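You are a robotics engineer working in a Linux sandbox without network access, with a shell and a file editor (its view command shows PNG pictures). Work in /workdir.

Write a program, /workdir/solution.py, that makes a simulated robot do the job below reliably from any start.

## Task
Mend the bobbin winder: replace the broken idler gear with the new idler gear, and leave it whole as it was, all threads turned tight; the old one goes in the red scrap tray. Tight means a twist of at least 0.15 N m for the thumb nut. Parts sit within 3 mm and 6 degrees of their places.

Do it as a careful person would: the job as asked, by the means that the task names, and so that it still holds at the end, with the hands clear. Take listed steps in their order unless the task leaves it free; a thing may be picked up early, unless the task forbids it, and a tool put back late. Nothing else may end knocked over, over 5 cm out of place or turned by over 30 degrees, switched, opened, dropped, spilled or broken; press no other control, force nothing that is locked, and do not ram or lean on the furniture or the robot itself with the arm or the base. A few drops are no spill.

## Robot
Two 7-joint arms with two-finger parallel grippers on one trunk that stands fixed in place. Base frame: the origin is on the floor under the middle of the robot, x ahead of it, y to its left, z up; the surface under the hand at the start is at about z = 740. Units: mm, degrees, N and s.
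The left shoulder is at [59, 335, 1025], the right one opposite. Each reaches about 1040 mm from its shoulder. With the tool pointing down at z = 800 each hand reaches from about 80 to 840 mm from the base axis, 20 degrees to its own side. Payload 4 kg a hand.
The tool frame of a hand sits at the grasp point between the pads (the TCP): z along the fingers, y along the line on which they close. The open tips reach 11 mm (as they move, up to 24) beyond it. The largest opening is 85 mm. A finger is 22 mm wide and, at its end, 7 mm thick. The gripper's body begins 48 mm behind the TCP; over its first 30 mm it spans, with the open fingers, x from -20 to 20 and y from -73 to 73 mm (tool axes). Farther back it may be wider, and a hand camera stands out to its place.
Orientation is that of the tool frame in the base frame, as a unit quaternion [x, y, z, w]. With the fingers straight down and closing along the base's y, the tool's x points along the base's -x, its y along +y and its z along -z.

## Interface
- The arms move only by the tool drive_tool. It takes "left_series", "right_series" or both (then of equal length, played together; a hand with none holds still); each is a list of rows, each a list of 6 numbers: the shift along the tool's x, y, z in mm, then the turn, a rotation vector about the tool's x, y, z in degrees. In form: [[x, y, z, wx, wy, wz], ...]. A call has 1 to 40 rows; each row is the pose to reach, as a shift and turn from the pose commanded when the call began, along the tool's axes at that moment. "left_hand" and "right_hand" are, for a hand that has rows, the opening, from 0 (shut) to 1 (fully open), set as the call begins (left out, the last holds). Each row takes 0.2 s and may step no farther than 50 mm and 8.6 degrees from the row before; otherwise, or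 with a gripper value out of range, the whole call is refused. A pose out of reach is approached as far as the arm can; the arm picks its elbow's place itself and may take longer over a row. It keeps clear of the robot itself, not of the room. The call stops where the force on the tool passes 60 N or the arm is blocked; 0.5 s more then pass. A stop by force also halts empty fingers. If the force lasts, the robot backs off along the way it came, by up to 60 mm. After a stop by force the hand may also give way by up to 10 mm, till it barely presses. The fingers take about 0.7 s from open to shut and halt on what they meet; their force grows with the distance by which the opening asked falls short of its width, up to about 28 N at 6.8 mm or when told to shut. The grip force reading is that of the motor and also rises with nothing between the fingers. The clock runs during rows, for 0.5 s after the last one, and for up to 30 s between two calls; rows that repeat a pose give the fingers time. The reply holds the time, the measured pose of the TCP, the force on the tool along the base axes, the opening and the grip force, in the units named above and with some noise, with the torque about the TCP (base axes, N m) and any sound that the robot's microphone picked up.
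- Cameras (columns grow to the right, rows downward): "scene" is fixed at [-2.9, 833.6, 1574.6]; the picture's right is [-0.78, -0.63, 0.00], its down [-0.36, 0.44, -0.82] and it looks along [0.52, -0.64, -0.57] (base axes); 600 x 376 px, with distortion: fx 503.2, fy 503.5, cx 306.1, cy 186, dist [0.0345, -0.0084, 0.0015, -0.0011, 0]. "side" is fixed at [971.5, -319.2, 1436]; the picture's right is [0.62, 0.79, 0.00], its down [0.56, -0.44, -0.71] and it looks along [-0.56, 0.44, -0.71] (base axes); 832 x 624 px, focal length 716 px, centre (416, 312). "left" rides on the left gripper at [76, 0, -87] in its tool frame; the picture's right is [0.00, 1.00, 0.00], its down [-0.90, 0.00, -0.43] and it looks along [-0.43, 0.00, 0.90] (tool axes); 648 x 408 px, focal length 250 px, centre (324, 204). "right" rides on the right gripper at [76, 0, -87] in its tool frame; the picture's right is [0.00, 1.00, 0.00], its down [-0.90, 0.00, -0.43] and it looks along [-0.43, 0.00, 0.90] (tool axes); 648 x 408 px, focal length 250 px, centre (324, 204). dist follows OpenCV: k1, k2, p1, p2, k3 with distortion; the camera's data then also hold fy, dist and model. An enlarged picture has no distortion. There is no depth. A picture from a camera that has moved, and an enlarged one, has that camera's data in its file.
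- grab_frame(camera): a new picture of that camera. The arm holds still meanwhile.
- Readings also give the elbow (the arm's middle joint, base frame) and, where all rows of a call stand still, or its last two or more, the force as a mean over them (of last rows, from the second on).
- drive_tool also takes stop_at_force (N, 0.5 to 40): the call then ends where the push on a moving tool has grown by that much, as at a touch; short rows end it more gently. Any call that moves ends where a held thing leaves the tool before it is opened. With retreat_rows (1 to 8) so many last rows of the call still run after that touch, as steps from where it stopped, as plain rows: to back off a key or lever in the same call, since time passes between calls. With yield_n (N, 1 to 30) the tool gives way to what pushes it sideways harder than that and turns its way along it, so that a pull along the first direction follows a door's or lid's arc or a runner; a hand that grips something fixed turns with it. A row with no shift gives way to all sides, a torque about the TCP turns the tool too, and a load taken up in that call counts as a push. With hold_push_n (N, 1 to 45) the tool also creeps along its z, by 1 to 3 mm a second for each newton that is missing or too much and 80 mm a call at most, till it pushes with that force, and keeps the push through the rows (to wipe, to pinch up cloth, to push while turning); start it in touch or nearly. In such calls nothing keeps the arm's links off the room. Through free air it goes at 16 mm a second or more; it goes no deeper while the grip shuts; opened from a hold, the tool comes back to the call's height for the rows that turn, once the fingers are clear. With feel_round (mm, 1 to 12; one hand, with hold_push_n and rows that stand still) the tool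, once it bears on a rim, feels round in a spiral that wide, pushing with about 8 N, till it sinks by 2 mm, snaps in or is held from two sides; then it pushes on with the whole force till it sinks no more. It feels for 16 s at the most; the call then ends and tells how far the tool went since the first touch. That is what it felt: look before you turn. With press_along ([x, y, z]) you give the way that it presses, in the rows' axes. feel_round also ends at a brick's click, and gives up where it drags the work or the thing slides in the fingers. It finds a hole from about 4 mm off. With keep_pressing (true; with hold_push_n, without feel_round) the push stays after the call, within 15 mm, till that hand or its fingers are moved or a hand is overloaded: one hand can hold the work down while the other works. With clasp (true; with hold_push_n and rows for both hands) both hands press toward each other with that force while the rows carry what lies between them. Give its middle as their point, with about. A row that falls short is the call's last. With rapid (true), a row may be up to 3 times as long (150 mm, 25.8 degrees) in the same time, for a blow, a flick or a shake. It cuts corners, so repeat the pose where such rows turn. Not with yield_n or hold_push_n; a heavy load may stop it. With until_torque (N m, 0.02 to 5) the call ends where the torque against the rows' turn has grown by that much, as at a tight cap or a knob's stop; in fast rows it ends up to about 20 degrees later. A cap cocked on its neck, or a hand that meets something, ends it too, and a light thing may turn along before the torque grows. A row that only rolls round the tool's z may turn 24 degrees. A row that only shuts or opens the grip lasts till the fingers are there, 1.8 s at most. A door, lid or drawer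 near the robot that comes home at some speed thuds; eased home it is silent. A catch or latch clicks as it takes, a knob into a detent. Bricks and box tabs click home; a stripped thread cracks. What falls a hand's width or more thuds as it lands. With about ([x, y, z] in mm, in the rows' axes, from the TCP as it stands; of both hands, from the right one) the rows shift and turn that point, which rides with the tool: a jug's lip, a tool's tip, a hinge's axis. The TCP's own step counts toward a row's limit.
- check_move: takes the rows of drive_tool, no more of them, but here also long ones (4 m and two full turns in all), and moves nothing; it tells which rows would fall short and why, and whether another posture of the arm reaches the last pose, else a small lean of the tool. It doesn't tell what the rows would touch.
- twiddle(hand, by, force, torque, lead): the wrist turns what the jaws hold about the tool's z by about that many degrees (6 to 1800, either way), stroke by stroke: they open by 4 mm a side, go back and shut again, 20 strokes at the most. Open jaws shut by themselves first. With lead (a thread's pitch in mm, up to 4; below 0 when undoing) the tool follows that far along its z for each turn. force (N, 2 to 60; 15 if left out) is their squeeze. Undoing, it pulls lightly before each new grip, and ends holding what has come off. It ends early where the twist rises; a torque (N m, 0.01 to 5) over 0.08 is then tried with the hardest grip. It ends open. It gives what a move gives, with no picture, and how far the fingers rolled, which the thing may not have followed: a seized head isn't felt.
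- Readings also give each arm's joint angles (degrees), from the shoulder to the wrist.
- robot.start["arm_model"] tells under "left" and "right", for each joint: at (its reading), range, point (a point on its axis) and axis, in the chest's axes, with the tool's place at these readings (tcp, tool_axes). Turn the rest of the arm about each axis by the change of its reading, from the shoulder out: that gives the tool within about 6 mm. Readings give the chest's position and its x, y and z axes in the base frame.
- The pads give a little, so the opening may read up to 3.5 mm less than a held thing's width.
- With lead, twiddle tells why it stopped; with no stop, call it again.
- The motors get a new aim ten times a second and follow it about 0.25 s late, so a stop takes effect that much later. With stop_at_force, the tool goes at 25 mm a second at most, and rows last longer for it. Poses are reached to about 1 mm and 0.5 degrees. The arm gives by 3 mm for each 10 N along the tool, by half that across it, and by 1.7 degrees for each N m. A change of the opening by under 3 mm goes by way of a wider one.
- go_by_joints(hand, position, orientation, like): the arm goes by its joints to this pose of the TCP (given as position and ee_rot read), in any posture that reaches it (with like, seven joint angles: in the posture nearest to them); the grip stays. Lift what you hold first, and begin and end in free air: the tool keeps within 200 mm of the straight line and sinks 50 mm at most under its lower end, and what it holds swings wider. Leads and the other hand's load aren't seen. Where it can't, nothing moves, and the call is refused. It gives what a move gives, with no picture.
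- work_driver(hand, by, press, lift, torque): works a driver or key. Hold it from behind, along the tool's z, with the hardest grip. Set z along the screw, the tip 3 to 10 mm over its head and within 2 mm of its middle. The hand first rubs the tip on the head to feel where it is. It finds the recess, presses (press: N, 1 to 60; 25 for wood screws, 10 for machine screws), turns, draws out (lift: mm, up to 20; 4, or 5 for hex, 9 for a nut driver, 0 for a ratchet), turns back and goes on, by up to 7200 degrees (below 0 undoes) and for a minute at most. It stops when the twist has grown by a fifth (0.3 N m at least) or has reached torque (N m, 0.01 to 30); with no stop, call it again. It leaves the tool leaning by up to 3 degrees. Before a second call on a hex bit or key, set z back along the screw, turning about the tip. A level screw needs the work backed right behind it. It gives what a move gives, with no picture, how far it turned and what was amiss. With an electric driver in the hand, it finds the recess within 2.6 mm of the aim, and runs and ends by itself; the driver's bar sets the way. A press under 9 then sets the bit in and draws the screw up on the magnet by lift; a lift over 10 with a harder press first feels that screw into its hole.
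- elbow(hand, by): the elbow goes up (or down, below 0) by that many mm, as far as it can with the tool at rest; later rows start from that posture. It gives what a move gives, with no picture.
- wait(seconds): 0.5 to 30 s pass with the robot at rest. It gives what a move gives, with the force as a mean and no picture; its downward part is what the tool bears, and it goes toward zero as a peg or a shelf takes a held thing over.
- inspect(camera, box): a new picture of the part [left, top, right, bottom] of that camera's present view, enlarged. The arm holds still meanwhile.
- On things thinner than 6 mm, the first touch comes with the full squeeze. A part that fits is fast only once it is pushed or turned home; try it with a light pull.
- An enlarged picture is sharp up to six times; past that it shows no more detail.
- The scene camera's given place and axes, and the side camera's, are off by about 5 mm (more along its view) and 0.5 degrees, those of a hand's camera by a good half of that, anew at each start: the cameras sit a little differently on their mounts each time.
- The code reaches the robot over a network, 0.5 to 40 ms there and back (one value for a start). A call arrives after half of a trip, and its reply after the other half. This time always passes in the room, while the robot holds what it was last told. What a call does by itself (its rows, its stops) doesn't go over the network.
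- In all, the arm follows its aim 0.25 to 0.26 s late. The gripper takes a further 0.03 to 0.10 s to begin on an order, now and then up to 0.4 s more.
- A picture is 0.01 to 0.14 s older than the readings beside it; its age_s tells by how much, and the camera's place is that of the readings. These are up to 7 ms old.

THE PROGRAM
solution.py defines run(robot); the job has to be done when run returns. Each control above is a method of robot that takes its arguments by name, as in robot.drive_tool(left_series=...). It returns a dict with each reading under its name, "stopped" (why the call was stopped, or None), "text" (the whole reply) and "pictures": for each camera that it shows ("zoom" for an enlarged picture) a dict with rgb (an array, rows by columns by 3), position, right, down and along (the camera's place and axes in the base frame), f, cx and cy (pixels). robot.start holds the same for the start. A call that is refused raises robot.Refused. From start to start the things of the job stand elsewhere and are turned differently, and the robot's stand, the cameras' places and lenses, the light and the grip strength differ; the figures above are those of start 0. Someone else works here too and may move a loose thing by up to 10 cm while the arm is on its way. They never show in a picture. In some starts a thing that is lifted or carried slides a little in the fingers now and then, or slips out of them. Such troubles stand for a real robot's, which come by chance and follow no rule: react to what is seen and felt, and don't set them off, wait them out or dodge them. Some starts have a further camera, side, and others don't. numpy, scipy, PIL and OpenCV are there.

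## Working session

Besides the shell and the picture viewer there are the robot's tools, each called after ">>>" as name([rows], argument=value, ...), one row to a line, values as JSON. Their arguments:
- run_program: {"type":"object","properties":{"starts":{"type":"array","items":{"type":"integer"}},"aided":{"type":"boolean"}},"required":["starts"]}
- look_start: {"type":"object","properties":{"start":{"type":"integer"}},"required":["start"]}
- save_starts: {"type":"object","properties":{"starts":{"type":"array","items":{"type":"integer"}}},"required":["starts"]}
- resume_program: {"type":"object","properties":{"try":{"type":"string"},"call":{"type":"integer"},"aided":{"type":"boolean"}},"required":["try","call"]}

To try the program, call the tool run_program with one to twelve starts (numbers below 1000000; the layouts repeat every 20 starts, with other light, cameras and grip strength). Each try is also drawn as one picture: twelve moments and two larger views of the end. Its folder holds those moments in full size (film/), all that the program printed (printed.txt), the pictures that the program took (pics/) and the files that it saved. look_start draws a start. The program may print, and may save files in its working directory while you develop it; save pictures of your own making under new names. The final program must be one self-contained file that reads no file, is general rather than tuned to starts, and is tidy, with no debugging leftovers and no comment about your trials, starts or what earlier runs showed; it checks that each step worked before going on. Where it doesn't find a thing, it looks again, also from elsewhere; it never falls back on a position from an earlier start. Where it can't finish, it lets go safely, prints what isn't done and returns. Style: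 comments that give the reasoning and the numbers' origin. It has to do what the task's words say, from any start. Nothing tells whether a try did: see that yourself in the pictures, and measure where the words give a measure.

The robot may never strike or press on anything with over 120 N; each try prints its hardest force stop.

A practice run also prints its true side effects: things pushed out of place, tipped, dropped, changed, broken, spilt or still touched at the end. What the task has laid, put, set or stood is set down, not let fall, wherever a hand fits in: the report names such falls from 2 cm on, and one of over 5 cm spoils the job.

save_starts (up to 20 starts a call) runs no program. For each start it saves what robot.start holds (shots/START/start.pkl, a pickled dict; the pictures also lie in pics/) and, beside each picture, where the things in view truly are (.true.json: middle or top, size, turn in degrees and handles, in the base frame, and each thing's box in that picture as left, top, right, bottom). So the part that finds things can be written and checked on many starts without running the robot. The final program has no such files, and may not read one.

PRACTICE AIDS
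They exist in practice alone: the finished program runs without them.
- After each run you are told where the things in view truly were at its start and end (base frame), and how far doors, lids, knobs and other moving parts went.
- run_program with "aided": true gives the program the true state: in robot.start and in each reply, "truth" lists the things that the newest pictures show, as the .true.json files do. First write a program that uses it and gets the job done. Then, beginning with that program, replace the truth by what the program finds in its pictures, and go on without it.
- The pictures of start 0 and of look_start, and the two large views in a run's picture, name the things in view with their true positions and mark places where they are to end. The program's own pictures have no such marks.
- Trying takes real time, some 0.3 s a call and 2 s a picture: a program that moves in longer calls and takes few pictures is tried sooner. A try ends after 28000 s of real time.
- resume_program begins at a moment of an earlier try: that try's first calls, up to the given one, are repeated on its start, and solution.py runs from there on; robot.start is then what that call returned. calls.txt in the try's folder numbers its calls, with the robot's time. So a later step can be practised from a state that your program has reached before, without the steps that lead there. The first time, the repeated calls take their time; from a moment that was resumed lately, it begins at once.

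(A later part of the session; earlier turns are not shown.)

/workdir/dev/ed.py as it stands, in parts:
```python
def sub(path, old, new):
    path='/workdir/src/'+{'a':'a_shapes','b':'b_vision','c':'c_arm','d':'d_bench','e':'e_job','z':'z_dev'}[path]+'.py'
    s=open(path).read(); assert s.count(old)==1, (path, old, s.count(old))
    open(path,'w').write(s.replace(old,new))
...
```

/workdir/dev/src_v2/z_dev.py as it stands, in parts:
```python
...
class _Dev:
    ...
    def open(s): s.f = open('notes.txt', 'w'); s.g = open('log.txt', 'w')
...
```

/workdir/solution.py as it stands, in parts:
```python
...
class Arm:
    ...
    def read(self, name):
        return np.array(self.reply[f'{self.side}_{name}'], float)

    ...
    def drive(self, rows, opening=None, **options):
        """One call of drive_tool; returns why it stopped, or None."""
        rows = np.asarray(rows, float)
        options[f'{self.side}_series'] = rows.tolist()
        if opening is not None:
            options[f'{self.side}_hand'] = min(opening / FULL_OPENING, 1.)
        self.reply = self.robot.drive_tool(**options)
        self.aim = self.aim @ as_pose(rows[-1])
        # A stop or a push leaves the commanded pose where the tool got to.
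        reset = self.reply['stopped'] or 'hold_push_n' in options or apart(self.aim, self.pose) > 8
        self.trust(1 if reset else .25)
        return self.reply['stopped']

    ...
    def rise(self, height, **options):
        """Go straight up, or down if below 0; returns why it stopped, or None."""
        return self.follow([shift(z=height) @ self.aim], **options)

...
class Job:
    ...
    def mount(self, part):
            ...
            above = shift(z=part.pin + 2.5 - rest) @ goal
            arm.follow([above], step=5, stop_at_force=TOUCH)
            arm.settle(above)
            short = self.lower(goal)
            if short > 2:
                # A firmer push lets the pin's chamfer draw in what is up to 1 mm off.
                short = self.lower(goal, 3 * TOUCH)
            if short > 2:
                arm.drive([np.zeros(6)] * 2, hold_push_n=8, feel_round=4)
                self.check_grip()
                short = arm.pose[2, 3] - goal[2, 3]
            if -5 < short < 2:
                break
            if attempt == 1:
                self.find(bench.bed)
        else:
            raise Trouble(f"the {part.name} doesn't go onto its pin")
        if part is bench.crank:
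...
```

```bash
cd /workdir && sed -n 1,620p src/e_job.py
```

```text
# ---------------------------------------------------------------- the job

# From 370 mm over the table the camera sees all that the arm can reach. The joint angles are
# the elbow-up posture there, and the right arm waits beside its shoulder, out of the way.
OVERVIEW, OVERVIEW_JOINTS = downward((400, 130, 1110), 0), (3, 14, -37, 82, 9, 87, 140)
RIGHT_REST, RIGHT_JOINTS = downward((330, -420, 1130), -90), (-17, 10, 0, 92, 0, 80, 100)
LOOKOUTS = [OVERVIEW, downward((400, 130, 1110), 180), downward((400, 380, 1080), 90), downward((440, -60, 1050), 90)]
# From this far back a part lies in the middle of the picture, clear of the fingers.
BACK = 45.
# A nut rides on its thread's start 6 mm over its seat: six turns of 1 mm pitch, or 24 strokes.
# In a stroke of 90 degrees the open fingers keep 8 mm from the spindle, which stands 32 mm from a stud.
THREAD, STROKE, STROKES = 6., 90., 24
# Well over the 0.15 N m that the task asks for, and under the 0.28 at which a weak grip slips on a nut.
TIGHT = .23
# A touch. The loose winder starts to slide at 5 N, so guarded moves stop short of that.
TOUCH = 3.


class Job:
    """The steps of the repair. One that goes wrong raises Trouble and is tried again from what is then seen."""

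    def __init__(self, robot):
        self.arm, self.right = Arm(robot, 'left'), Arm(robot, 'right')
        self.camera = Camera(robot, self.arm)
        self.bench = Bench(self.arm, self.camera)
        self.front = None
        # Poses that the hand has failed to get to in the present step, and is not to try again.
        self.failed = []

    def steps(self):
        bench = self.bench
        first, second = bench.nuts
        return [('find the things', self.survey),
                ('take off the crank', lambda: self.transfer(bench.crank, self.put_aside)),
                ('take off the first nut', lambda: self.transfer(first, self.put_aside)),
                ('take off the second nut', lambda: self.transfer(second, self.put_aside)),
                ('take off the bridge plate', lambda: self.transfer(bench.plate, self.put_aside)),
                ('put the broken gear in the tray', lambda: self.transfer(bench.old, self.scrap)),
                ('fit the new gear', lambda: self.transfer(bench.new, self.mount)),
                ('put the bridge plate back', lambda: self.transfer(bench.plate, self.mount)),
                ('put the first nut back', lambda: self.transfer(first, self.mount)),
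                ('turn the first nut tight', lambda: self.persist(first, self.tighten, 4)),
                ('put the second nut back', lambda: self.transfer(second, self.mount)),
                ('turn the second nut tight', lambda: self.persist(second, self.tighten, 4)),
                ('put the crank back', lambda: self.transfer(bench.crank, self.mount))]

    def persist(self, part, attempt, tries):
        """Repeat an attempt with a part till it goes through, each time from wherever the part then is."""
        arm = self.arm
        self.failed.clear()
        for _ in range(tries):
            try:
                return attempt(part)
            except Trouble as trouble:
                print(f'{trouble}; going on from there')
                DEV.note('TROUBLE', trouble); DEV.truth(part.name.split()[-1])  #DEV
                if not self.held:
                    back = arm.aim @ shift(z=-25)
                    arm.follow([back, shift(z=35) @ back], step=15, pause=3, opening=arm.opening + GAP)
                    # What lies askew rolls or topples at a touch.
                    part.astray |= part.awkward
                if not self.held or isinstance(trouble, Short):
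                    self.relax()
        raise Stuck(f'the {part.name} is still not right after {tries} attempts')

    def transfer(self, part, deliver):
        """Bring a part to its place. One that has fallen askew is first laid down the right way up."""
        def attempt(part):
            if self.held is not part:
                self.take(part)
            (self.put_aside if part.awkward else deliver)(part)
        self.persist(part, attempt, 14)

    # ---- getting about

    @property
    def held(self):
        return next((thing for thing in self.bench.things if thing.carrier is self.arm), None)

    def load(self, opening):
        """Points on the hand and on what it holds, in tool axes."""
        points = [hand_points(opening)]
        if self.held:
            points.append(apply(self.held.local, self.held.shape.skin))
        return np.vstack(points)

    @staticmethod
    def clearance(pose, points, heights):
        points = apply(pose, points)
        return (points[:, 2] - heights[tuple(cells_of(points).T)]).min()

    def travel(self, goal, opening=None):
        """Go to a pose over all that is in the way; a part is carried low and gently."""
        arm, start = self.arm, self.arm.aim
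        margin = self.held.sag if self.held else 20
        pace = dict(step=25, swing=8) if self.held else dict(step=45, swing=20, rapid=True)
        way = [start, *arm.between(start, goal, pace['step'], pace['swing'])]
        heights, points = self.bench.heights(margin), self.load(max(arm.opening, opening or 0))
        least = np.array([pose[2, 3] + margin - self.clearance(pose, points, heights) for pose in way])
        # The arm lags and cuts corners, so it rises a row early and sinks a row late.
        least = maximum_filter1d(least, 3)
        way = [shift(z=max(0, z - pose[2, 3])) @ pose for pose, z in zip(way, least)] + [goal]
        way = [pose for last, pose in zip([start, *way], way) if not np.allclose(last, pose, atol=1e-3)]
        DEV.note('  travel', DEV.pose(goal), len(way), 'top', max(p[2, 3] for p in way + [goal]))  #DEV
        # Two still rows let the arm come to rest.
        stopped = arm.follow([*way, goal, goal], opening=opening, **pace)
        self.check_grip()
        if stopped or apart(arm.pose, goal) > 8:
            self.failed += [goal, goal @ shift(z=BACK)]
            raise Short(f'the hand fell short of its goal ({stopped})')

    def relax(self):
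        """Go back to the easy posture; slanted moves may flip the wrist or swing the elbow round."""
        arm = self.arm
        with suppress(Trouble):
            self.travel(downward(OVERVIEW[:3, 3], arm.yaw(arm.pose)))
        # Going by the joints, the tool may sink 50 mm and its load swing wide.
        if arm.pose[2, 3] > self.bench.table + 250:
            arm.unwind(OVERVIEW, OVERVIEW_JOINTS)

    def check_grip(self):
        part = self.held
        # Nothing that the fingers hold is thinner than the plate's 8 mm.
        if part and self.arm.opening < 5:
            part.put(part.pose)
            part.astray = True
            raise Trouble(f'the {part.name} has left the fingers')

    def choose(self, options, points, margins, *but):
        """The cheapest of some (cost, tool pose) in reach, with the widest of the margins round points on the tool."""
        arm = self.arm
        options = [pose for _, pose in sorted(options, key=lambda option: option[0] + 3 * arm.cramp(option[1]))
                   if arm.reaches(pose) and arm.reaches(pose @ shift(z=-BACK))]
        for margin in margins:
            heights = self.bench.heights(margin, *but)
            for pose in options:
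                if self.clearance(pose, points, heights) < -.5 or any(alike(pose, bad, 50, 10) for bad in self.failed):
                    continue
                if arm.manages(pose):
                    DEV.note('   chose', DEV.pose(pose), 'margin', margin)  #DEV
                    return pose
                self.failed.append(pose)
        return None

    def swing(self, pose):
        """A small cost for turning the hand to a pose and for nearing the last joint's stop."""
        yaw = self.arm.yaw(pose)
        return .05 * abs(yaw - self.arm.yaw(self.arm.pose)) + .03 * abs(yaw - self.arm.easy_yaw(pose[:3, 3]))

    # ---- finding things

    def survey(self):
        """Find the things, measure the table's height and the camera's mount, and find them better."""
        arm, bench = self.arm, self.bench
        self.right.unwind(RIGHT_REST, RIGHT_JOINTS)
        arm.unwind(OVERVIEW, OVERVIEW_JOINTS)
        self.camera.balance()
        # Shut fingers hide the leaflet's middle, open ones its corners.
        views = []
        for opening in (0, FULL_OPENING):
            arm.set_fingers(opening)
            views.append(self.camera.look())
        bench.map_leaflet(views)
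        self.scan(views[-1], bench.bed, bench.tray, bench.dish, bench.new)
        self.touch_table()
        self.calibrate()
        bench.map_leaflet(views)
        self.travel(OVERVIEW, FULL_OPENING)
        self.scan(self.camera.look(), bench.tray, bench.dish, bench.new)

    def scan(self, view, *things):
        bench = self.bench
        missing = [thing for thing in things if not bench.spot(thing, view)]
        for thing in missing:
            self.find(thing)
        # The floor has the table's colour, so nothing is laid nearer than something already stands.
        self.front = min(apply(thing.pose, thing.shape.points)[:, 0].min() for thing in bench.known())
        DEV.note('survey', [(t.name, DEV.pose(t.pose)) for t in (bench.bed, bench.tray, bench.dish, bench.new)], 'front', self.front); DEV.truth('bed', 'tray', 'dish', 'idler')  #DEV

    def places_near(self, here):
        """Places on the table round a point, with a cost that grows with the distance."""
        places = grid(span(240, 20), span(240, 20)) + here
        places = places[places[:, 0] > self.front + 25]
        # What slips over the table's edge or under the leaflet is lost, so it is better to keep 80 mm from both.
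        room, leaflet = places[:, 0] - self.front, self.bench.leaflet
        if leaflet:
            room = np.minimum(room, leaflet.outside(np.insert(places, 2, self.bench.table, 1)).max(1))
        return zip(.2 * norm(places - here, axis=1) + .25 * np.maximum(80 - room, 0), places)

    def touch_table(self):
        """Feel the table's height with the shut fingertips, on a bare spot near the winder."""
        arm, bench = self.arm, self.bench
        level = bench.table + fingertips(0)
        spots = [(cost, (*place, level)) for cost, place in self.places_near(bench.bed.pose[:2, 3])]
        pose = self.choose([(cost, downward(spot, arm.easy_yaw(spot) - 100)) for cost, spot in spots],
                           hand_points(0), (30, 20))
        if pose is None:
            return
        self.travel(shift(z=20) @ pose, 0)
        if not arm.rise(-40, step=2, stop_at_force=TOUCH):
            raise Stuck("the table isn't felt at its height")
        bench.table = arm.pose[2, 3] - fingertips(0)
        DEV.note('table', bench.table)  #DEV
        for thing in (bench.bed, bench.tray, bench.dish, bench.new):
            thing.put(rested(thing.pose, thing.shape, bench.table))

    def find(self, thing):
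        """Search for a thing that stands upright, first from high over where the hand is and then from elsewhere."""
        here = self.arm.aim
        for lookout in (shift(z=max(0, self.bench.table + 250 - here[2, 3])) @ here, *LOOKOUTS):
            if self.arm.reaches(lookout):
                self.travel(lookout)
                if self.bench.spot(thing, self.camera.look()):
                    return
        raise Trouble(f"the {thing.name} isn't to be seen")

    def circle(self, place, backs, look):
        """Pictures of a place with the open hand turned three ways, from the first distance that will do."""
        arm, views = self.arm, []
        axis = np.cross(arm.outward(place), (0, 0, 1))
        for side in (-110, 0, 110):
            options = [(abs(lean) + rank, shift(*place) @ turn(*axis * lean)
                        @ downward((0, 0, 0), arm.easy_yaw(place) + side + more) @ shift(-10, 0, -back))
                       for lean in (0, 15, -15, 30) for rank, back in enumerate(backs) for more in (0, -20, 20)]
            pose = self.choose(options, hand_points(FULL_OPENING), (20,))
            if pose is not None:
                try:
                    self.travel(pose, FULL_OPENING)
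                    views.append(look())
                except Short:
                    self.relax()
        return views if len(views) > 1 else []

    def hunt(self, part):
        """Search for a part that may have fallen and lie any way up: where it was last, then round about."""
        bench = self.bench
        part.astray = True
        # The winder stands loose, so it may have been shifted too.
        self.travel(OVERVIEW)
        self.find(bench.bed)
        last = part.pose[:2, 3]
        size = part.shape.radius + norm(part.shape.middle - part.mark[0]) + 10
        for away in ((0, 0), (0, 200), (0, -200), (-160, 0), (200, 0)):
            near = np.r_[last + away, bench.table + 30]
            wide = self.circle(near, (130, 160, 100), self.camera.look)
            places = bench.marks(part, wide, near) if wide else []
            DEV.marks(bench, part, wide, near, places)  #DEV
            for place in places[:3]:
                box = grid(*[(-size, size)] * 3) + place
                close = self.circle(place, (90, 110, 130), lambda: self.camera.look(box))
                if close and bench.tumbled(part, close, place):
                    return
        raise Stuck(f'the {part.name} is nowhere to be seen')

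    def calibrate(self):
        """Measure how the camera sits on the hand, from views of the bed with the hand turned three ways."""
        bench, bed = self.bench, self.bench.bed
        # The plate's top edge lies 32 mm over the bed's, which tells the camera's tilt from its shift.
        rough = bench.laden(bed)
        fine = Shape(rough.solids, [(apply(bench.plate.seat, PLATE.rims[0][0]), 1)])
        for _ in range(3):
            middle = apply(bed.pose, (0, 0, BED_TOP))
            views = self.circle(middle, (120, 150, 180), lambda: bench.look_at(BED, bed.pose, 12))
            if views:
                # The mount is off by some 3 mm and 0.3 degrees, says the robot's description.
                # The teal edge can't be mistaken for another, so it is fitted first, from far off.
                pose, _ = refine(views, rough, bed.pose, RESTING, bench.others(bed),
                                 mount=(4, 4, 4, 0, 0, 0), reaches=(16, 12, 8, 5, 3, 2))
                # Seen square on, the bed fills the picture, and its length tells the camera's distance best.
                with suppress(Short):
                    self.travel(self.grip_on_bed(bench.crank) @ shift(z=-BACK))
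                    views.append(bench.look_at(BED, pose, 10))
                pose, share = refine(views, fine, pose, RESTING, bench.others(bed),
                                     mount=(3, 3, 3, .3, .3, .3), reaches=(2, 1.5, 1, .6, .4))
                DEV.note('calibrated', len(views), DEV.pose(pose), 'share', share, 'mount', as_row(self.camera.error))  #DEV
                if share > bed.sure:
< truncated lines 279-329 >
...th."""
        bench = self.bench
        if part.astray and norm((part.pose - bench.bed.pose @ part.seat)[:2, 3]) < 10:
            # Lost from over its pin, it has most likely dropped back on that.
            part.put(bench.bed.pose @ part.seat, bench.bed)
        for _ in range(5):
            hunted = part.astray
            if hunted:
                self.hunt(part)
            if self.on_pin(part):
                self.travel(self.grip_on_bed(part) @ shift(z=-BACK), part.open)
                if self.sight(bench.bed):
                    if bench.height_on_pin(part) is not None:
                        self.note_seat(part)
                        return self.grip_on_bed(part), part.width
                    part.astray = True
            else:
                (aim, width), believed = self.grip_on_table(part), part.pose
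                self.travel(aim @ shift(z=-BACK), width + GAP)
                # What lies askew may not show from here, but a hunt has just measured it from three sides.
                if not bench.check(part) and not (hunted and part.awkward):
                    part.astray = not bench.spot(part, self.camera.look())
                elif apart(part.pose, believed) < 7:
                    change = shift(*(part.pose - believed)[:3, 3]) if part.round else part.pose @ inv(believed)
                    return change @ aim, width
        raise Trouble(f"the {part.name} doesn't stay where it is seen")

    def note_seat(self, part):
        """The crank is to go back turned as it was at first, and the new gear's teeth where the old were."""
        bench = self.bench
        if part in (bench.crank, bench.old) and not part.taken:
            part.seat = moved_to(part.local, part.seat[:3, 3])
            bench.new.seat = bench.old.seat
        part.taken, part.awkward = True, False

    def reach_for(self, grip):
        """Put the open fingers round a part, stopping if they meet anything."""
        arm = self.arm
        if not arm.follow([grip @ shift(z=-30), grip], step=5, stop_at_force=2 * TOUCH):
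            arm.settle(grip)
        elif apart(arm.pose, grip) < 3.5:
            # That is deep enough; the tips have met what the part lies on.
            arm.rise(1.5)
        else:
            self.failed.append(grip)
            raise Trouble('the fingers met something on their way down')

    def take(self, part):
        bench, arm = self.bench, self.arm
        (grip, width), mounted = self.approach(part), self.on_pin(part)
        DEV.note('  take', part.name, DEV.pose(part.pose), 'awkward' * part.awkward); DEV.truth(part.name.split()[-1], 'bed')  #DEV
        if mounted and part in bench.nuts:
            self.undo(part)
        else:
            self.reach_for(grip)
        arm.set_fingers(0)
        DEV.note('  gripped', arm.opening, arm.read('grasp_force'), arm.read('contact_force'))  #DEV
        # The pads give, so the opening may read 3.5 mm less than the part's width.
        if not -5 < arm.opening - width < 4:
            self.failed.append(grip)
            raise Trouble(f'the fingers missed the {part.name}')
        part.put(part.pose, arm)
        if not part.awkward:
            # The pads push the part to the middle between them.
            part.local[1, 3] = 0
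        bench.measure_grip(part)
        self.lift(part, mounted)

    def lift(self, part, mounted):
        """Lift a part clear of all round it, gently in case it is caught."""
        arm, bed = self.arm, self.bench.bed.pose
        beside = not mounted and self.bench.support(part.pose[:2, 3], part)[0] is self.bench.bed
        clear = shift(z=max(5, 12 - self.clearance(part.pose, part.shape.skin, self.bench.heights(4)))) @ arm.aim
        if mounted and part is self.bench.crank:
            # It is snapped on. Pulled slowly, it comes off and leaves the winder standing.
            arm.rise(8, step=1)
        for _ in range(4):
            stopped = arm.follow([clear], step=3, stop_at_force=2 * TOUCH)
            self.check_grip()
            if not stopped:
                return
            if beside:
                # Only the plate and the gears overhang, so it is drawn away from their row.
                aside = shift(*bed[:3, 1] * math.copysign(12, apply(inv(bed), arm.pose[:3, 3])[1]))
                arm.follow([shift(z=-1) @ aside @ arm.aim], step=3, stop_at_force=TOUCH)
                clear = aside @ clear
        self.let_go(part, part.pose, None)
        part.astray = True
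        raise Trouble(f"the {part.name} doesn't come free")

    # ---- the nuts' threads

    def roll(self, angle, press=0., **options):
        """Shut the fingers, then roll about the tool's axis; above 0 is clockwise from above."""
        return self.arm.drive([[0, 0, press, 0, 0, angle * k / 4] for k in range(5)], 0, **options)

    def reach_for_nut(self, nut, way):
        """Put the fingers round a nut where a stroke begins: midway through it they close across the row of pins."""
        place = self.grip_on_bed(nut)[:3, 3]
        easy = self.arm.easy_yaw(place)
        start = downward(place, easy + wrap(heading(self.bench.bed.pose) - easy, 180) + way * STROKE / 2)
        self.travel(start @ shift(z=-BACK))
        self.reach_for(start)
        return start

    def go_back(self, nut, start):
        """Open the fingers and roll back to where a stroke begins."""
        self.arm.follow([start], swing=23, pause=1, opening=nut.open, rapid=True)

    def undo(self, nut):
        """Unscrew a nut till a light pull lifts it. The hand keeps its height while the nut rises."""
        arm, bed = self.arm, self.bench.bed
        start = self.reach_for_nut(nut, -1)
        # The pads lose a little of each stroke, so the first pull is tried two strokes late.
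        for stroke in range(1, 2 * STROKES):
            self.roll(-STROKE)
            DEV.note('   undo', stroke, arm.read('position'), arm.read('contact_force'), arm.opening)  #DEV
            if arm.opening < nut.width - 5:
                raise Trouble('the fingers missed the nut')
            if stroke > STROKES and stroke % 4 == 2:
                level = arm.pose[2, 3]
                if not arm.rise(4, step=1, stop_at_force=TOUCH + 1):
                    nut.put(bed.pose @ nut.seat @ shift(z=THREAD + arm.pose[2, 3] - level), bed)
                    nut.strokes = 0
                    return
            self.go_back(nut, start)
        raise Stuck("a thumb nut doesn't come off its stud")

    def snug(self):
        """Turn a nut on in small steps, for one stroke at the most. True once it is tight.

        A moving wrist feels its own jerks too, so only the twist that lasts at rest is counted.
        """
        arm, twists = self.arm, []
        arm.set_fingers(0)
        for _ in range(round(STROKE / 4)):
            arm.drive([[0, 0, 0, 0, 0, 4]] * 2)
            twists.append(arm.read('wrist_torque')[2])
            DEV.note('   snug', heading(arm.pose), twists[-1], arm.opening, arm.read('contact_force')); DEV.truth('nut', 'bed')  #DEV
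            # One reading scatters by 0.02 N m, so three are averaged.
            if sum(twists[-3:]) / 3 > TIGHT:
                print(f'A thumb nut holds a twist of {max(twists[-3:]):.2f} N m.')
                return True
        return False

    def tighten(self, nut):
        """Screw a nut down till the wrist feels it tight and it is seen on the plate."""
        arm = self.arm
        view = self.approach(nut)[0] @ shift(z=-BACK)
        if not self.on_pin(nut):
            self.transfer(nut, self.mount)
            raise Trouble('a thumb nut had to be put on again')
        start = self.reach_for_nut(nut, 1)
        met = tight = False
        for _ in range(STROKES + 6):
            nut.strokes += 1
            if met or nut.strokes > STROKES:
                met, tight = False, self.snug()
            else:
                # The nut sinks by 0.25 mm a stroke; a little more keeps it on its thread.
                met = self.roll(STROKE, .6, until_torque=1.2 * TIGHT)
                DEV.note('   screw', nut.strokes, arm.read('position'), arm.read('contact_force'), arm.read('wrist_torque'), arm.opening)  #DEV
            if tight:
                break
            self.go_back(nut, start)
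        arm.rise(BACK, pause=3, opening=nut.open)
        DEV.note('   confirm', tight); DEV.truth('nut', 'bed')  #DEV
        self.travel(view)
        if not tight or not self.seen_down(nut):
            raise Trouble("a thumb nut isn't tight yet")

    # ---- putting parts down

    def lower(self, goal, force=TOUCH):
        """Go straight down till the part touches; returns how far over the goal that was."""
        self.arm.follow([shift(z=-8) @ goal], step=2, stop_at_force=force)
        self.check_grip()
        DEV.note('   lowered', (self.arm.pose - goal)[:3, 3])  #DEV
        return self.arm.pose[2, 3] - goal[2, 3]

    def let_go(self, part, pose, carrier):
        self.arm.follow([self.arm.aim @ shift(z=-BACK)] * 2, step=15, pause=3, opening=self.arm.opening + GAP)
        part.put(pose, carrier)

    def set_down(self, part, goal, carrier=None):
        """Set a part down with the tool at the goal, and see where it has come to lie."""
        floor = apply(goal @ part.local, part.shape.points)[:, 2].min() if carrier else self.bench.table
        self.travel(shift(z=part.sag) @ goal)
        if not part.awkward and self.bench.has_slid(part):
            raise Trouble(f'the {part.name} has slid in the fingers')
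        self.lower(goal)
        self.let_go(part, rested(part.levelled(part.pose), part.shape, floor), carrier)
        if part.awkward:
            raise Trouble(f'the {part.name} was laid down for a better grip')
        if not self.bench.check(part) and not self.bench.spot(part, self.camera.look()):
            part.astray = True
            raise Trouble(f"the {part.name} doesn't lie where it was set down")
        DEV.note('  set down', part.name, DEV.pose(part.pose)); DEV.truth(part.name.split()[-1])  #DEV

    def laid(self, pose, then):
        """An option for laying a part down with the tool at a pose; its cost looks to the next grip's pose too."""
        arm = self.arm
        easy = (arm.reaches(then) and arm.reaches(then @ shift(z=-BACK)) and not arm.cramp(then)
                and abs(arm.yaw(then) - arm.easy_yaw(then[:3, 3])) < 130)
        # The hand leans best to its sides; toward or from the shoulder its wrist may have to flip.
        radial = sum(abs(way[:3, 2] @ arm.outward(way[:3, 3])) for way in (pose, then) if slant(way) > 35)
        return self.swing(pose) + 100 * (not easy) + 30 * radial, pose

    def put_aside(self, part):
        if part is self.bench.plate:
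            self.lay_on_dish(part)
        else:
            self.park(part)

    def park(self, part):
        """Lay a part on the nearest bit of table with room to spare, as near upright as the grip allows."""
        grip, opening, options = inv(part.local), self.arm.opening + GAP, []
        points = self.load(opening)
        lie = part.lies[part.landings(grip, opening).argmin()]
        lie = shift(z=self.bench.table - apply(lie @ grip, points)[:, 2].min()) @ lie
        # An upright round part can be taken again from any side; else the next grip needs room too.
        anyhow = part.round and part.off_rest(lie) < RIGHTS_ITSELF
        then, width = (lie @ grip, part.width) if anyhow else part.next_grip(lie)
        step = inv(lie @ grip) @ then
        for angle in range(0, 360, 30):
            turned = turn(z=heading(self.arm.pose) - heading(lie @ grip) + angle) @ lie @ grip
            for far, place in self.places_near(part.pose[:2, 3]):
                cost, pose = self.laid(shift(*place) @ turned, shift(*place) @ turned @ step)
                options.append((far + cost, pose))
        later = apply(step, hand_points(width + GAP))
        later = later[apply(lie @ grip, later)[:, 2] > self.bench.table]
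        pose = self.choose(options, np.vstack([points, later]), (24, 12))
        if pose is None:
            raise Stuck(f'there is no room to lay the {part.name} down')
        DEV.note('   park', 'off rest', part.off_rest(lie), 'slant', slant(pose), 'failed', len(self.failed))  #DEV
        self.set_down(part, pose)

    def over(self, holder, part, plan):
        """Carry a part over a tray and make sure that is still there; returns the pose planned."""
        for _ in range(5):
            pose = plan()
            if pose is None:
                return None
            self.travel(shift(z=part.sag + 10) @ pose)
            believed = holder.pose
            if self.sight(holder):
                return shift(*(holder.pose - believed)[:3, 3]) @ pose
        raise Trouble(f"the {holder.name} doesn't stay where it is seen")

    def lay_on_dish(self, plate):
        """Lay the plate across the dish's rim, where the fingers can get a deep grip on it again."""
        dish = self.bench.dish

        def plan():
            lies = [dish.pose @ shift(z=TRAY_RIM) @ turn(z=yaw) for yaw in range(0, 360, 15)]
            options = [self.laid(lie @ inv(plate.local), lie @ plate.usual_grip(plate.yaw)) for lie in lies]
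            return self.choose(options, self.load(plate.open), (24, 14, 8), dish)
        pose = self.over(dish, plate, plan)
        if pose is None:
            self.park(plate)
        else:
            self.set_down(plate, pose, dish)

    def scrap(self, gear):
        """Set the broken gear down in the tray, leaning the hand outward if that is far off."""
        tray = self.bench.tray

        def plan():
            axis, options = np.cross(self.arm.outward(tray.pose[:3, 3]), (0, 0, 1)), []
            # The tray's floor is 100 by 80 and the gear 45 across.
            for x, y, yaw, lean in grid((-18, 0, 18), (-9, 0, 9), range(0, 360, 30), range(0, 31, 6)):
                lying = moved_to(turn(*axis * lean) @ turn(z=yaw), apply(tray.pose, (x, y, 0)))
                pose = rested(lying, GEAR, self.bench.table + TRAY_FLOOR) @ inv(gear.local)
                options.append((3 * lean + .5 * math.hypot(x, y) + self.swing(pose), pose))
            return self.choose(options, self.load(gear.open), (10, 4), tray)
        pose = self.over(tray, gear, plan)
        if pose is None:
            raise Stuck('the red tray is out of reach')
        self.set_down(gear, pose, tray)
        if gear.carrier is not tray:
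            raise Trouble('the broken gear lies beside the tray')

    def seated(self, part):
        """The tool's pose that brings the held part to its seat, or a nut to its thread's start."""
        bench = self.bench
        seat = bench.bed.pose @ part.seat @ shift(z=THREAD if part in bench.nuts else 0)
        if part.round:
            spare = wrap(heading(bench.bed.pose) + part.yaw - heading(seat @ inv(part.local)))
            seat = seat @ turn(z=part.period * round(spare / part.period))
        return seat @ inv(part.local)

    def mount(self, part):
```

```bash
cd /workdir && cat dev/probe4.py; cat dev/ed.py; cat dev/build.py; cat dev/ends.py; ls runs | tail -30
```

```text
def show(tag, r):
    print(tag, r.get('time'), r.get('left_position'), 'F', r.get('left_contact_force'), 'o', r.get('left_opening'), [l[:200] for l in r['text'].split('\n') if not l.startswith(('left_', 'right_', 'chest', 'time', 'left joints'))])
def run(robot):
    Z = [[0] * 6]
    show('start', robot.start)
    show('fix', robot.drive_tool(FIX))
    show('open', robot.drive_tool(left_series=Z * 3, left_hand=32 / 85))
    show('up', robot.drive_tool(left_series=[[0, 0, -15 * k, 0, 0, 0] for k in (1, 2, 3, 3)]))
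    for t in robot.grab_frame(camera='left').get('truth', []):
        if 'centre' in t and any(k in t['name'] for k in ('bed', 'spindle', 'nut')):
            print('   ', t['name'], t['centre'], t['yaw'], t['tilt'])
def sub(path, old, new):
    path='/workdir/src/'+{'a':'a_shapes','b':'b_vision','c':'c_arm','d':'d_bench','e':'e_job','z':'z_dev'}[path]+'.py'
    s=open(path).read(); assert s.count(old)==1, (path, old, s.count(old))
    open(path,'w').write(s.replace(old,new))
def between(path, start, end, new):
    path='/workdir/src/'+{'a':'a_shapes','b':'b_vision','c':'c_arm','d':'d_bench','e':'e_job','z':'z_dev'}[path]+'.py'
    s=open(path).read(); a=s.index(start); b=s.index(end,a) if end else len(s)
    open(path,'w').write(s[:a]+new+s[b:])
import sys, glob
final = len(sys.argv) > 1 and sys.argv[1] == 'final'
src = ''.join(open(f).read() for f in sorted(glob.glob('/workdir/src/[a-e]_*.py')))
if final:
    src = ''.join(l for l in src.splitlines(True) if not l.rstrip().endswith('#DEV'))
    assert 'DEV' not in src
    open('/workdir/solution.py', 'w').write(src)
else:
    src += open('/workdir/src/z_dev.py').read()
    open('/workdir/dev/sol.py', 'w').write(src)
    if len(sys.argv) > 1 and sys.argv[1] != 'dev': src += open(sys.argv[1]).read()
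    open('/workdir/solution.py', 'w').write(src)
print(len(src.splitlines()), 'lines')
"""End states as reported by the runs (typed in from the replies): offsets of the parts from their seats on the bed."""
import numpy as np
# start: bed(x,y,yaw) idler(x,y,z) plate(x,y,z,yaw) nut1(x,y,z) nut2(x,y,z) crank(x,y,z,yaw) old(x,y,z) tray(x,y)
E={212:[360,112,-55,367,102,773,359,114,790,-55,315,175,802,403,51,802,326,131,820,-54,476,-74,755,476,-74],
213:[458,83,-113,452,71,773,458,84,790,-113,489,154,802,428,14,802,456,122,820,-113,539,-105,755,538,-103],
214:[319,107,-136,309,98,773,320,108,790,-136,375,161,802,265,55,802,333,143,820,-136,499,120,755,500,121],
215:[449,117,-43,459,107,773,448,116,790,-43,393,169,802,504,65,802,412,128,820,-43,475,-78,755,475,-77],
216:[483,197,-98,481,184,773,483,198,790,-98,494,273,802,472,123,802,472,234,820,-98,572,-13,755,573,-12],
217:[494,140,-74,497,128,773,494,141,790,-74,473,215,802,514,68,802,468,170,820,-76,542,-137,755,542,-137],
218:[467,-62,-89,468,-75,773,466,-62,790,-89,466,15,802,468,-137,802,450,-27,820,-90,580,-188,755,582,-188],
219:[534,120,-128,525,110,773,534,120,790,-128,581,181,802,488,61,802,542,158,820,-128,530,-82,755,532,-81],
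220:[548,116,-106,544,103,773,548,116,790,-106,569,190,802,527,44,802,542,154,820,-106,573,-143,755,585,-158],
221:[463,74,-62,468,63,773,462,75,790,-62,426,142,802,498,8,802,432,98,820,-63,488,-194,755,488,-193],
222:[389,84,-109,385,72,773,389,86,790,-109,414,157,802,364,13,802,384,122,820,-108,534,-112,755,534,-111],
223:[465,70,-98,463,57,773,466,71,790,-98,476,146,802,455,-4,802,454,107,820,-98,419,-98,755,420,-96]}
for s,e in E.items():
    a=np.radians(e[2]); R=np.array([[np.cos(a),-np.sin(a)],[np.sin(a),np.cos(a)]])
    off=lambda i,uv,z: np.linalg.norm(np.r_[np.array(e[i:i+2])-e[:2]-R@uv, e[i+2]-z])
    print(s,'mm off: gear %.1f plate %.1f nuts %.1f %.1f crank %.1f'%(off(3,(13,0),773),off(6,(-1,0),790),off(10,(-77,0),802),off(13,(75,0),802),off(16,(-35,-16.6),820)),
      '| deg off: plate %d crank %d'%(e[9]-e[2],e[19]-e[2]),'| old gear from tray middle %.0f'%np.hypot(e[20]-e[23],e[21]-e[24]))
038_start227
038_start228
038_start229
038_start230
038_start231
038_start232
038_start233
038_start234
038_start235
039_start7000
039_start7004
039_start7005
039_start7007
039_start7008
039_start7009
039_start7010
039_start7011
039_start7012
039_start7014
039_start7018
039_start7034
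040_start7007
041_start7007
042_start7007
043_start7007
044_start7007
045_start7007
046_start7007
047_start7007
048_start7007
```

```bash
cd /workdir && grep -h "felt" runs/*/printed.txt | cut -c1-260 | sort | uniq | head -40; echo; grep -l "feel_round" runs/03[6-9]*/calls.txt | wc -l; grep -H "feel_round" runs/03[6-9]*/calls.txt | cut -c1-400 | head -30
```

```text
felt [503.9, 145.8, 824.7] [-2.7, 2.4, 2.5] stopped in row 2 (left hand): it sank and bears again, or is held from two sides; the commanded pose is now the measured one

0
```

```bash
cd /workdir && sed -n 325,350p runs/039_start7007/calls.txt | cut -c1-260; for r in 044 045 046 047 048; do echo == $r; cat runs/${r}_start7007/printed.txt | cut -c1-300; done
```

```text
325 569.6 s drive_tool
326 571.0 s drive_tool
327 571.0 s inspect
328 572.6 s drive_tool
329 575.3 s drive_tool
330 575.4 s inspect
331 575.6 s inspect
332 577.0 s drive_tool
333 577.8 s drive_tool
334 579.1 s drive_tool
335 580.4 s drive_tool
336 598.2 s drive_tool
337 600.9 s drive_tool
338 601.0 s inspect
339 601.2 s inspect
340 602.4 s drive_tool
341 602.4 s inspect
342 602.6 s inspect
343 605.2 s drive_tool
344 607.8 s drive_tool
345 608.5 s drive_tool
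346 609.3 s drive_tool
347 610.0 s drive_tool
348 612.2 s drive_tool
349 614.6 s drive_tool
350 616.6 s drive_tool
== 044
[502.7, 155.4, 862.3] [0.6, 0.4, 0.2] ['time: 600.9', "left joints allow a turn about the tool's z of: [220.0, -240.0]"]
    bobbin winder bed [546.0, 207.0, 773.0] -126.0 0
    spindle gear [520.0, 173.0, 787.0] -141.0 0
    bridge plate [546.0, 208.0, 790.0] -126.0 0
    thumb nut [591.0, 269.0, 802.0] 1.0 0
    thumb nut [501.0, 147.0, 808.0] 34.0 0
== 045
start 598.2 [502.6, 145.9, 823.4] [0.957, -0.291, 0.006, 0.007] F [-0.5, -8.6, 10.4] T [-0.06, -0.11, -0.01] o 21.9 ['the left tool went since the first touch: [-3.9, 1.4, -1.9]']
wait 599.7 [502.6, 146.0, 823.4] [0.957, -0.291, 0.006, 0.008] F [-1.2, -8.8, 9.9] T [-0.08, -0.07, 0.01] o 21.9 []
still 600.9 [502.6, 146.0, 823.4] [0.957, -0.291, 0.006, 0.007] F [-0.7, -8.7, 9.8] T [-0.11, -0.05, 0.05] o 21.9 []
open 602.6 [502.6, 145.9, 823.4] [0.957, -0.291, 0.006, 0.007] F [-0.6, -0.2, -0.8] T [-0.02, 0.03, 0.01] o 31.9 []
up 604.0 [502.1, 154.5, 863.5] [0.958, -0.286, 0.001, 0.003] F [-0.2, 0.5, 0.5] T [0.01, -0.04, -0.02] o 31.9 []
    bobbin winder bed [546.0, 207.0, 773.0] -126.0 0
    spindle gear [520.0, 173.0, 787.0] -135.0 0
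    thumb nut [591.0, 269.0, 802.0] 1.0 0
    thumb nut [501.0, 147.0, 808.0] 34.0 0
== 046
start 598.2 [502.6, 145.9, 823.4] F [-0.5, -8.6, 10.4] o 21.9 ['the left tool went since the first touch: [-3.9, 1.4, -1.9]']
fix 599.5 [502.6, 146.0, 823.4] F [-1.0, -8.7, 9.9] o 21.9 []
open 601.3 [502.6, 145.9, 823.4] F [0.1, 0.3, 0.0] o 32.0 []
up 602.6 [501.8, 154.4, 861.9] F [0.7, -0.1, -0.2] o 32.0 []
    bobbin winder bed [546.0, 207.0, 773.0] -126.0 0
    spindle gear [520.0, 172.0, 787.0] -131.0 0
    thumb nut [591.0, 269.0, 802.0] 1.0 0
    thumb nut [501.0, 147.0, 808.0] 34.0 0
== 047
start 598.2 [502.6, 145.9, 823.4] F [-0.5, -8.6, 10.4] o 21.9 ['the left tool went since the first touch: [-3.9, 1.4, -1.9]']
fix 614.9 [502.6, 146.0, 823.4] F [-0.5, -1.7, 9.4] o 21.9 ['the left tool went since the first touch: [0.0, 0.0, 0.0]']
open 616.7 [502.5, 145.9, 823.4] F [0.2, -0.1, 0.8] o 32.0 []
up 618.0 [501.5, 150.4, 863.3] F [-0.5, 0.0, 0.2] o 32.0 []
    bobbin winder bed [546.0, 207.0, 773.0] -126.0 0
    spindle gear [520.0, 172.0, 787.0] -126.0 0
    thumb nut [591.0, 269.0, 802.0] 1.0 0
    thumb nut [501.0, 147.0, 808.0] 35.0 0
== 048
start 598.2 [502.6, 145.9, 823.4] F [-0.5, -8.6, 10.4] o 21.9 ['the left tool went since the first touch: [-3.9, 1.4, -1.9]']
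fix 599.2 [502.6, 145.9, 823.4] F [0.1, 0.6, 1.1] o 21.9 ["stopped in row 3 (left hand): the force on the tool changed by as much as was asked; the commanded pose now lies on the row's line, as far along as the tool got"]
open 600.6 [502.6, 145.9, 823.4] F [-0.1, -0.2, -0.1] o 32.1 []
up 601.9 [501.8, 146.9, 868.9] F [-0.2, -0.8, -0.1] o 32.1 []
    bobbin winder bed [546.0, 207.0, 773.0] -126.0 0
    spindle gear [520.0, 172.0, 787.0] -126.0 0
    thumb nut [591.0, 269.0, 802.0] 1.0 0
    thumb nut [501.0, 147.0, 808.0] 34.0 0
```

```bash
cd /workdir && python3 - <<'E'
import sys; sys.path.insert(0,'dev')
from ed import *
sub('e', """                arm.drive([np.zeros(6)] * 2, hold_push_n=8, feel_round=4)
""", """                if not arm.drive([np.zeros(6)] * 2, hold_push_n=8, feel_round=4):
                    # A search that ends without a stop leaves the arm straining to one side, where it would
                    # go once it lets go. A stop by touch brings the commanded pose back to the tool.
                    arm.rise(-3, step=1, stop_at_force=.5)
""")
sub('c', """        # A stop or a push leaves the commanded pose where the tool got to.
""", """        # After a stop or a push the rows' end says nothing about where the tool got to.
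""")
E
awk 'length>120 && !/#DEV/' src/[a-e]*.py; python3 dev/build.py final; diff solution.py dev/final_v2.py; python3 -c "import ast;ast.parse(open('/workdir/solution.py').read())"
```

```text
1822 lines
607c607
<         # After a stop or a push the rows' end says nothing about where the tool got to.
---
>         # A stop or a push leaves the commanded pose where the tool got to.
1777,1780c1777
<                 if not arm.drive([np.zeros(6)] * 2, hold_push_n=8, feel_round=4):
<                     # A search that ends without a stop leaves the arm straining to one side, where it would
<                     # go once it lets go. A stop by touch brings the commanded pose back to the tool.
<                     arm.rise(-3, step=1, stop_at_force=.5)
---
>                 arm.drive([np.zeros(6)] * 2, hold_push_n=8, feel_round=4)
```

>>> run_program(starts=[7007])

```text
start 7007: the program ran to its end; ended at 733 s after 420 calls; force stops 0; side effects: none; picture: runs/049_start7007/film.png
truly, at the start (base frame, mm): bobbin winder bed middle [551.0, 208.0, 773.0], turned -124.0 degrees; drive gear middle [571.0, 237.0, 784.0], turned -124.0 degrees; spindle gear middle [526.0, 173.0, 787.0], turned -124.0 degrees; idler gear middle [622.0, 442.0, 751.0], turned 154.0 degrees; bridge plate middle [551.0, 209.0, 790.0], turned -124.0 degrees; thumb nut middle [594.0, 272.0, 802.0], turned -124.0 degrees; thumb nut middle [508.0, 146.0, 802.0], turned -124.0 degrees; crank middle [557.0, 247.0, 820.0], turned -124.0 degrees; broken idler gear middle [543.0, 197.0, 773.0], turned -124.0 degrees; red scrap tray top [596.0, -107.0, 744.0], turned 109.0 degrees; scrap tray middle [596.0, -107.0, 748.0], turned -71.0 degrees; spares dish middle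 [497.0, 410.0, 748.0], turned -90.0 degrees
truly, at the end (base frame, mm): bobbin winder bed middle [549.0, 207.0, 773.0], turned -124.0 degrees; drive gear middle [568.0, 237.0, 784.0], turned -124.0 degrees; spindle gear middle [525.0, 172.0, 787.0], turned -124.0 degrees; idler gear middle [541.0, 196.0, 773.0], turned 147.0 degrees; bridge plate middle [549.0, 208.0, 790.0], turned -124.0 degrees; thumb nut middle [592.0, 271.0, 802.0], turned -4.0 degrees; thumb nut middle [507.0, 145.0, 802.0], turned 19.0 degrees; crank middle [554.0, 246.0, 820.0], turned -124.0 degrees; broken idler gear middle [596.0, -107.0, 755.0], turned -120.0 degrees; red scrap tray top [596.0, -107.0, 744.0], turned 109.0 degrees; bobbin winder leaflet middle [786.0, 203.0, 873.0], turned -94.0 degrees; spares dish middle [497.0, 410.0, 748.0], turned -90.0 degrees; scrap tray middle [596.0, -107.0, 748.0], turned -71.0 degrees
the thumb nut has slid in the fingers; going on from there
A thumb nut holds a twist of 0.31 N m.
A thumb nut holds a twist of 0.32 N m.
The bobbin winder is mended.
```

```bash
cd /workdir && cp solution.py dev/final_v3.py && rm -rf dev/src_v3 && cp -r src dev/src_v3 && cat > dev/long.py <<'E'
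import sys,glob
for d in sorted(sum((glob.glob('/workdir/runs/'+a+'*') for a in sys.argv[1:]),[])):
    L=[l.split() for l in open(d+'/calls.txt') if l[0].isdigit()]
    out=[(int(b[0]),round(float(b[1])-float(a[1]),1),b[3]) for a,b in zip(L,L[1:]) if float(b[1])-float(a[1])>12]
    print(d.split('/')[-1],out)
E
python3 dev/long.py 039_start7007 049
```

```text
039_start7007 [(2, 15.7, 'go_by_joints'), (336, 17.8, 'drive_tool')]
049_start7007 [(2, 15.7, 'go_by_joints')]
```

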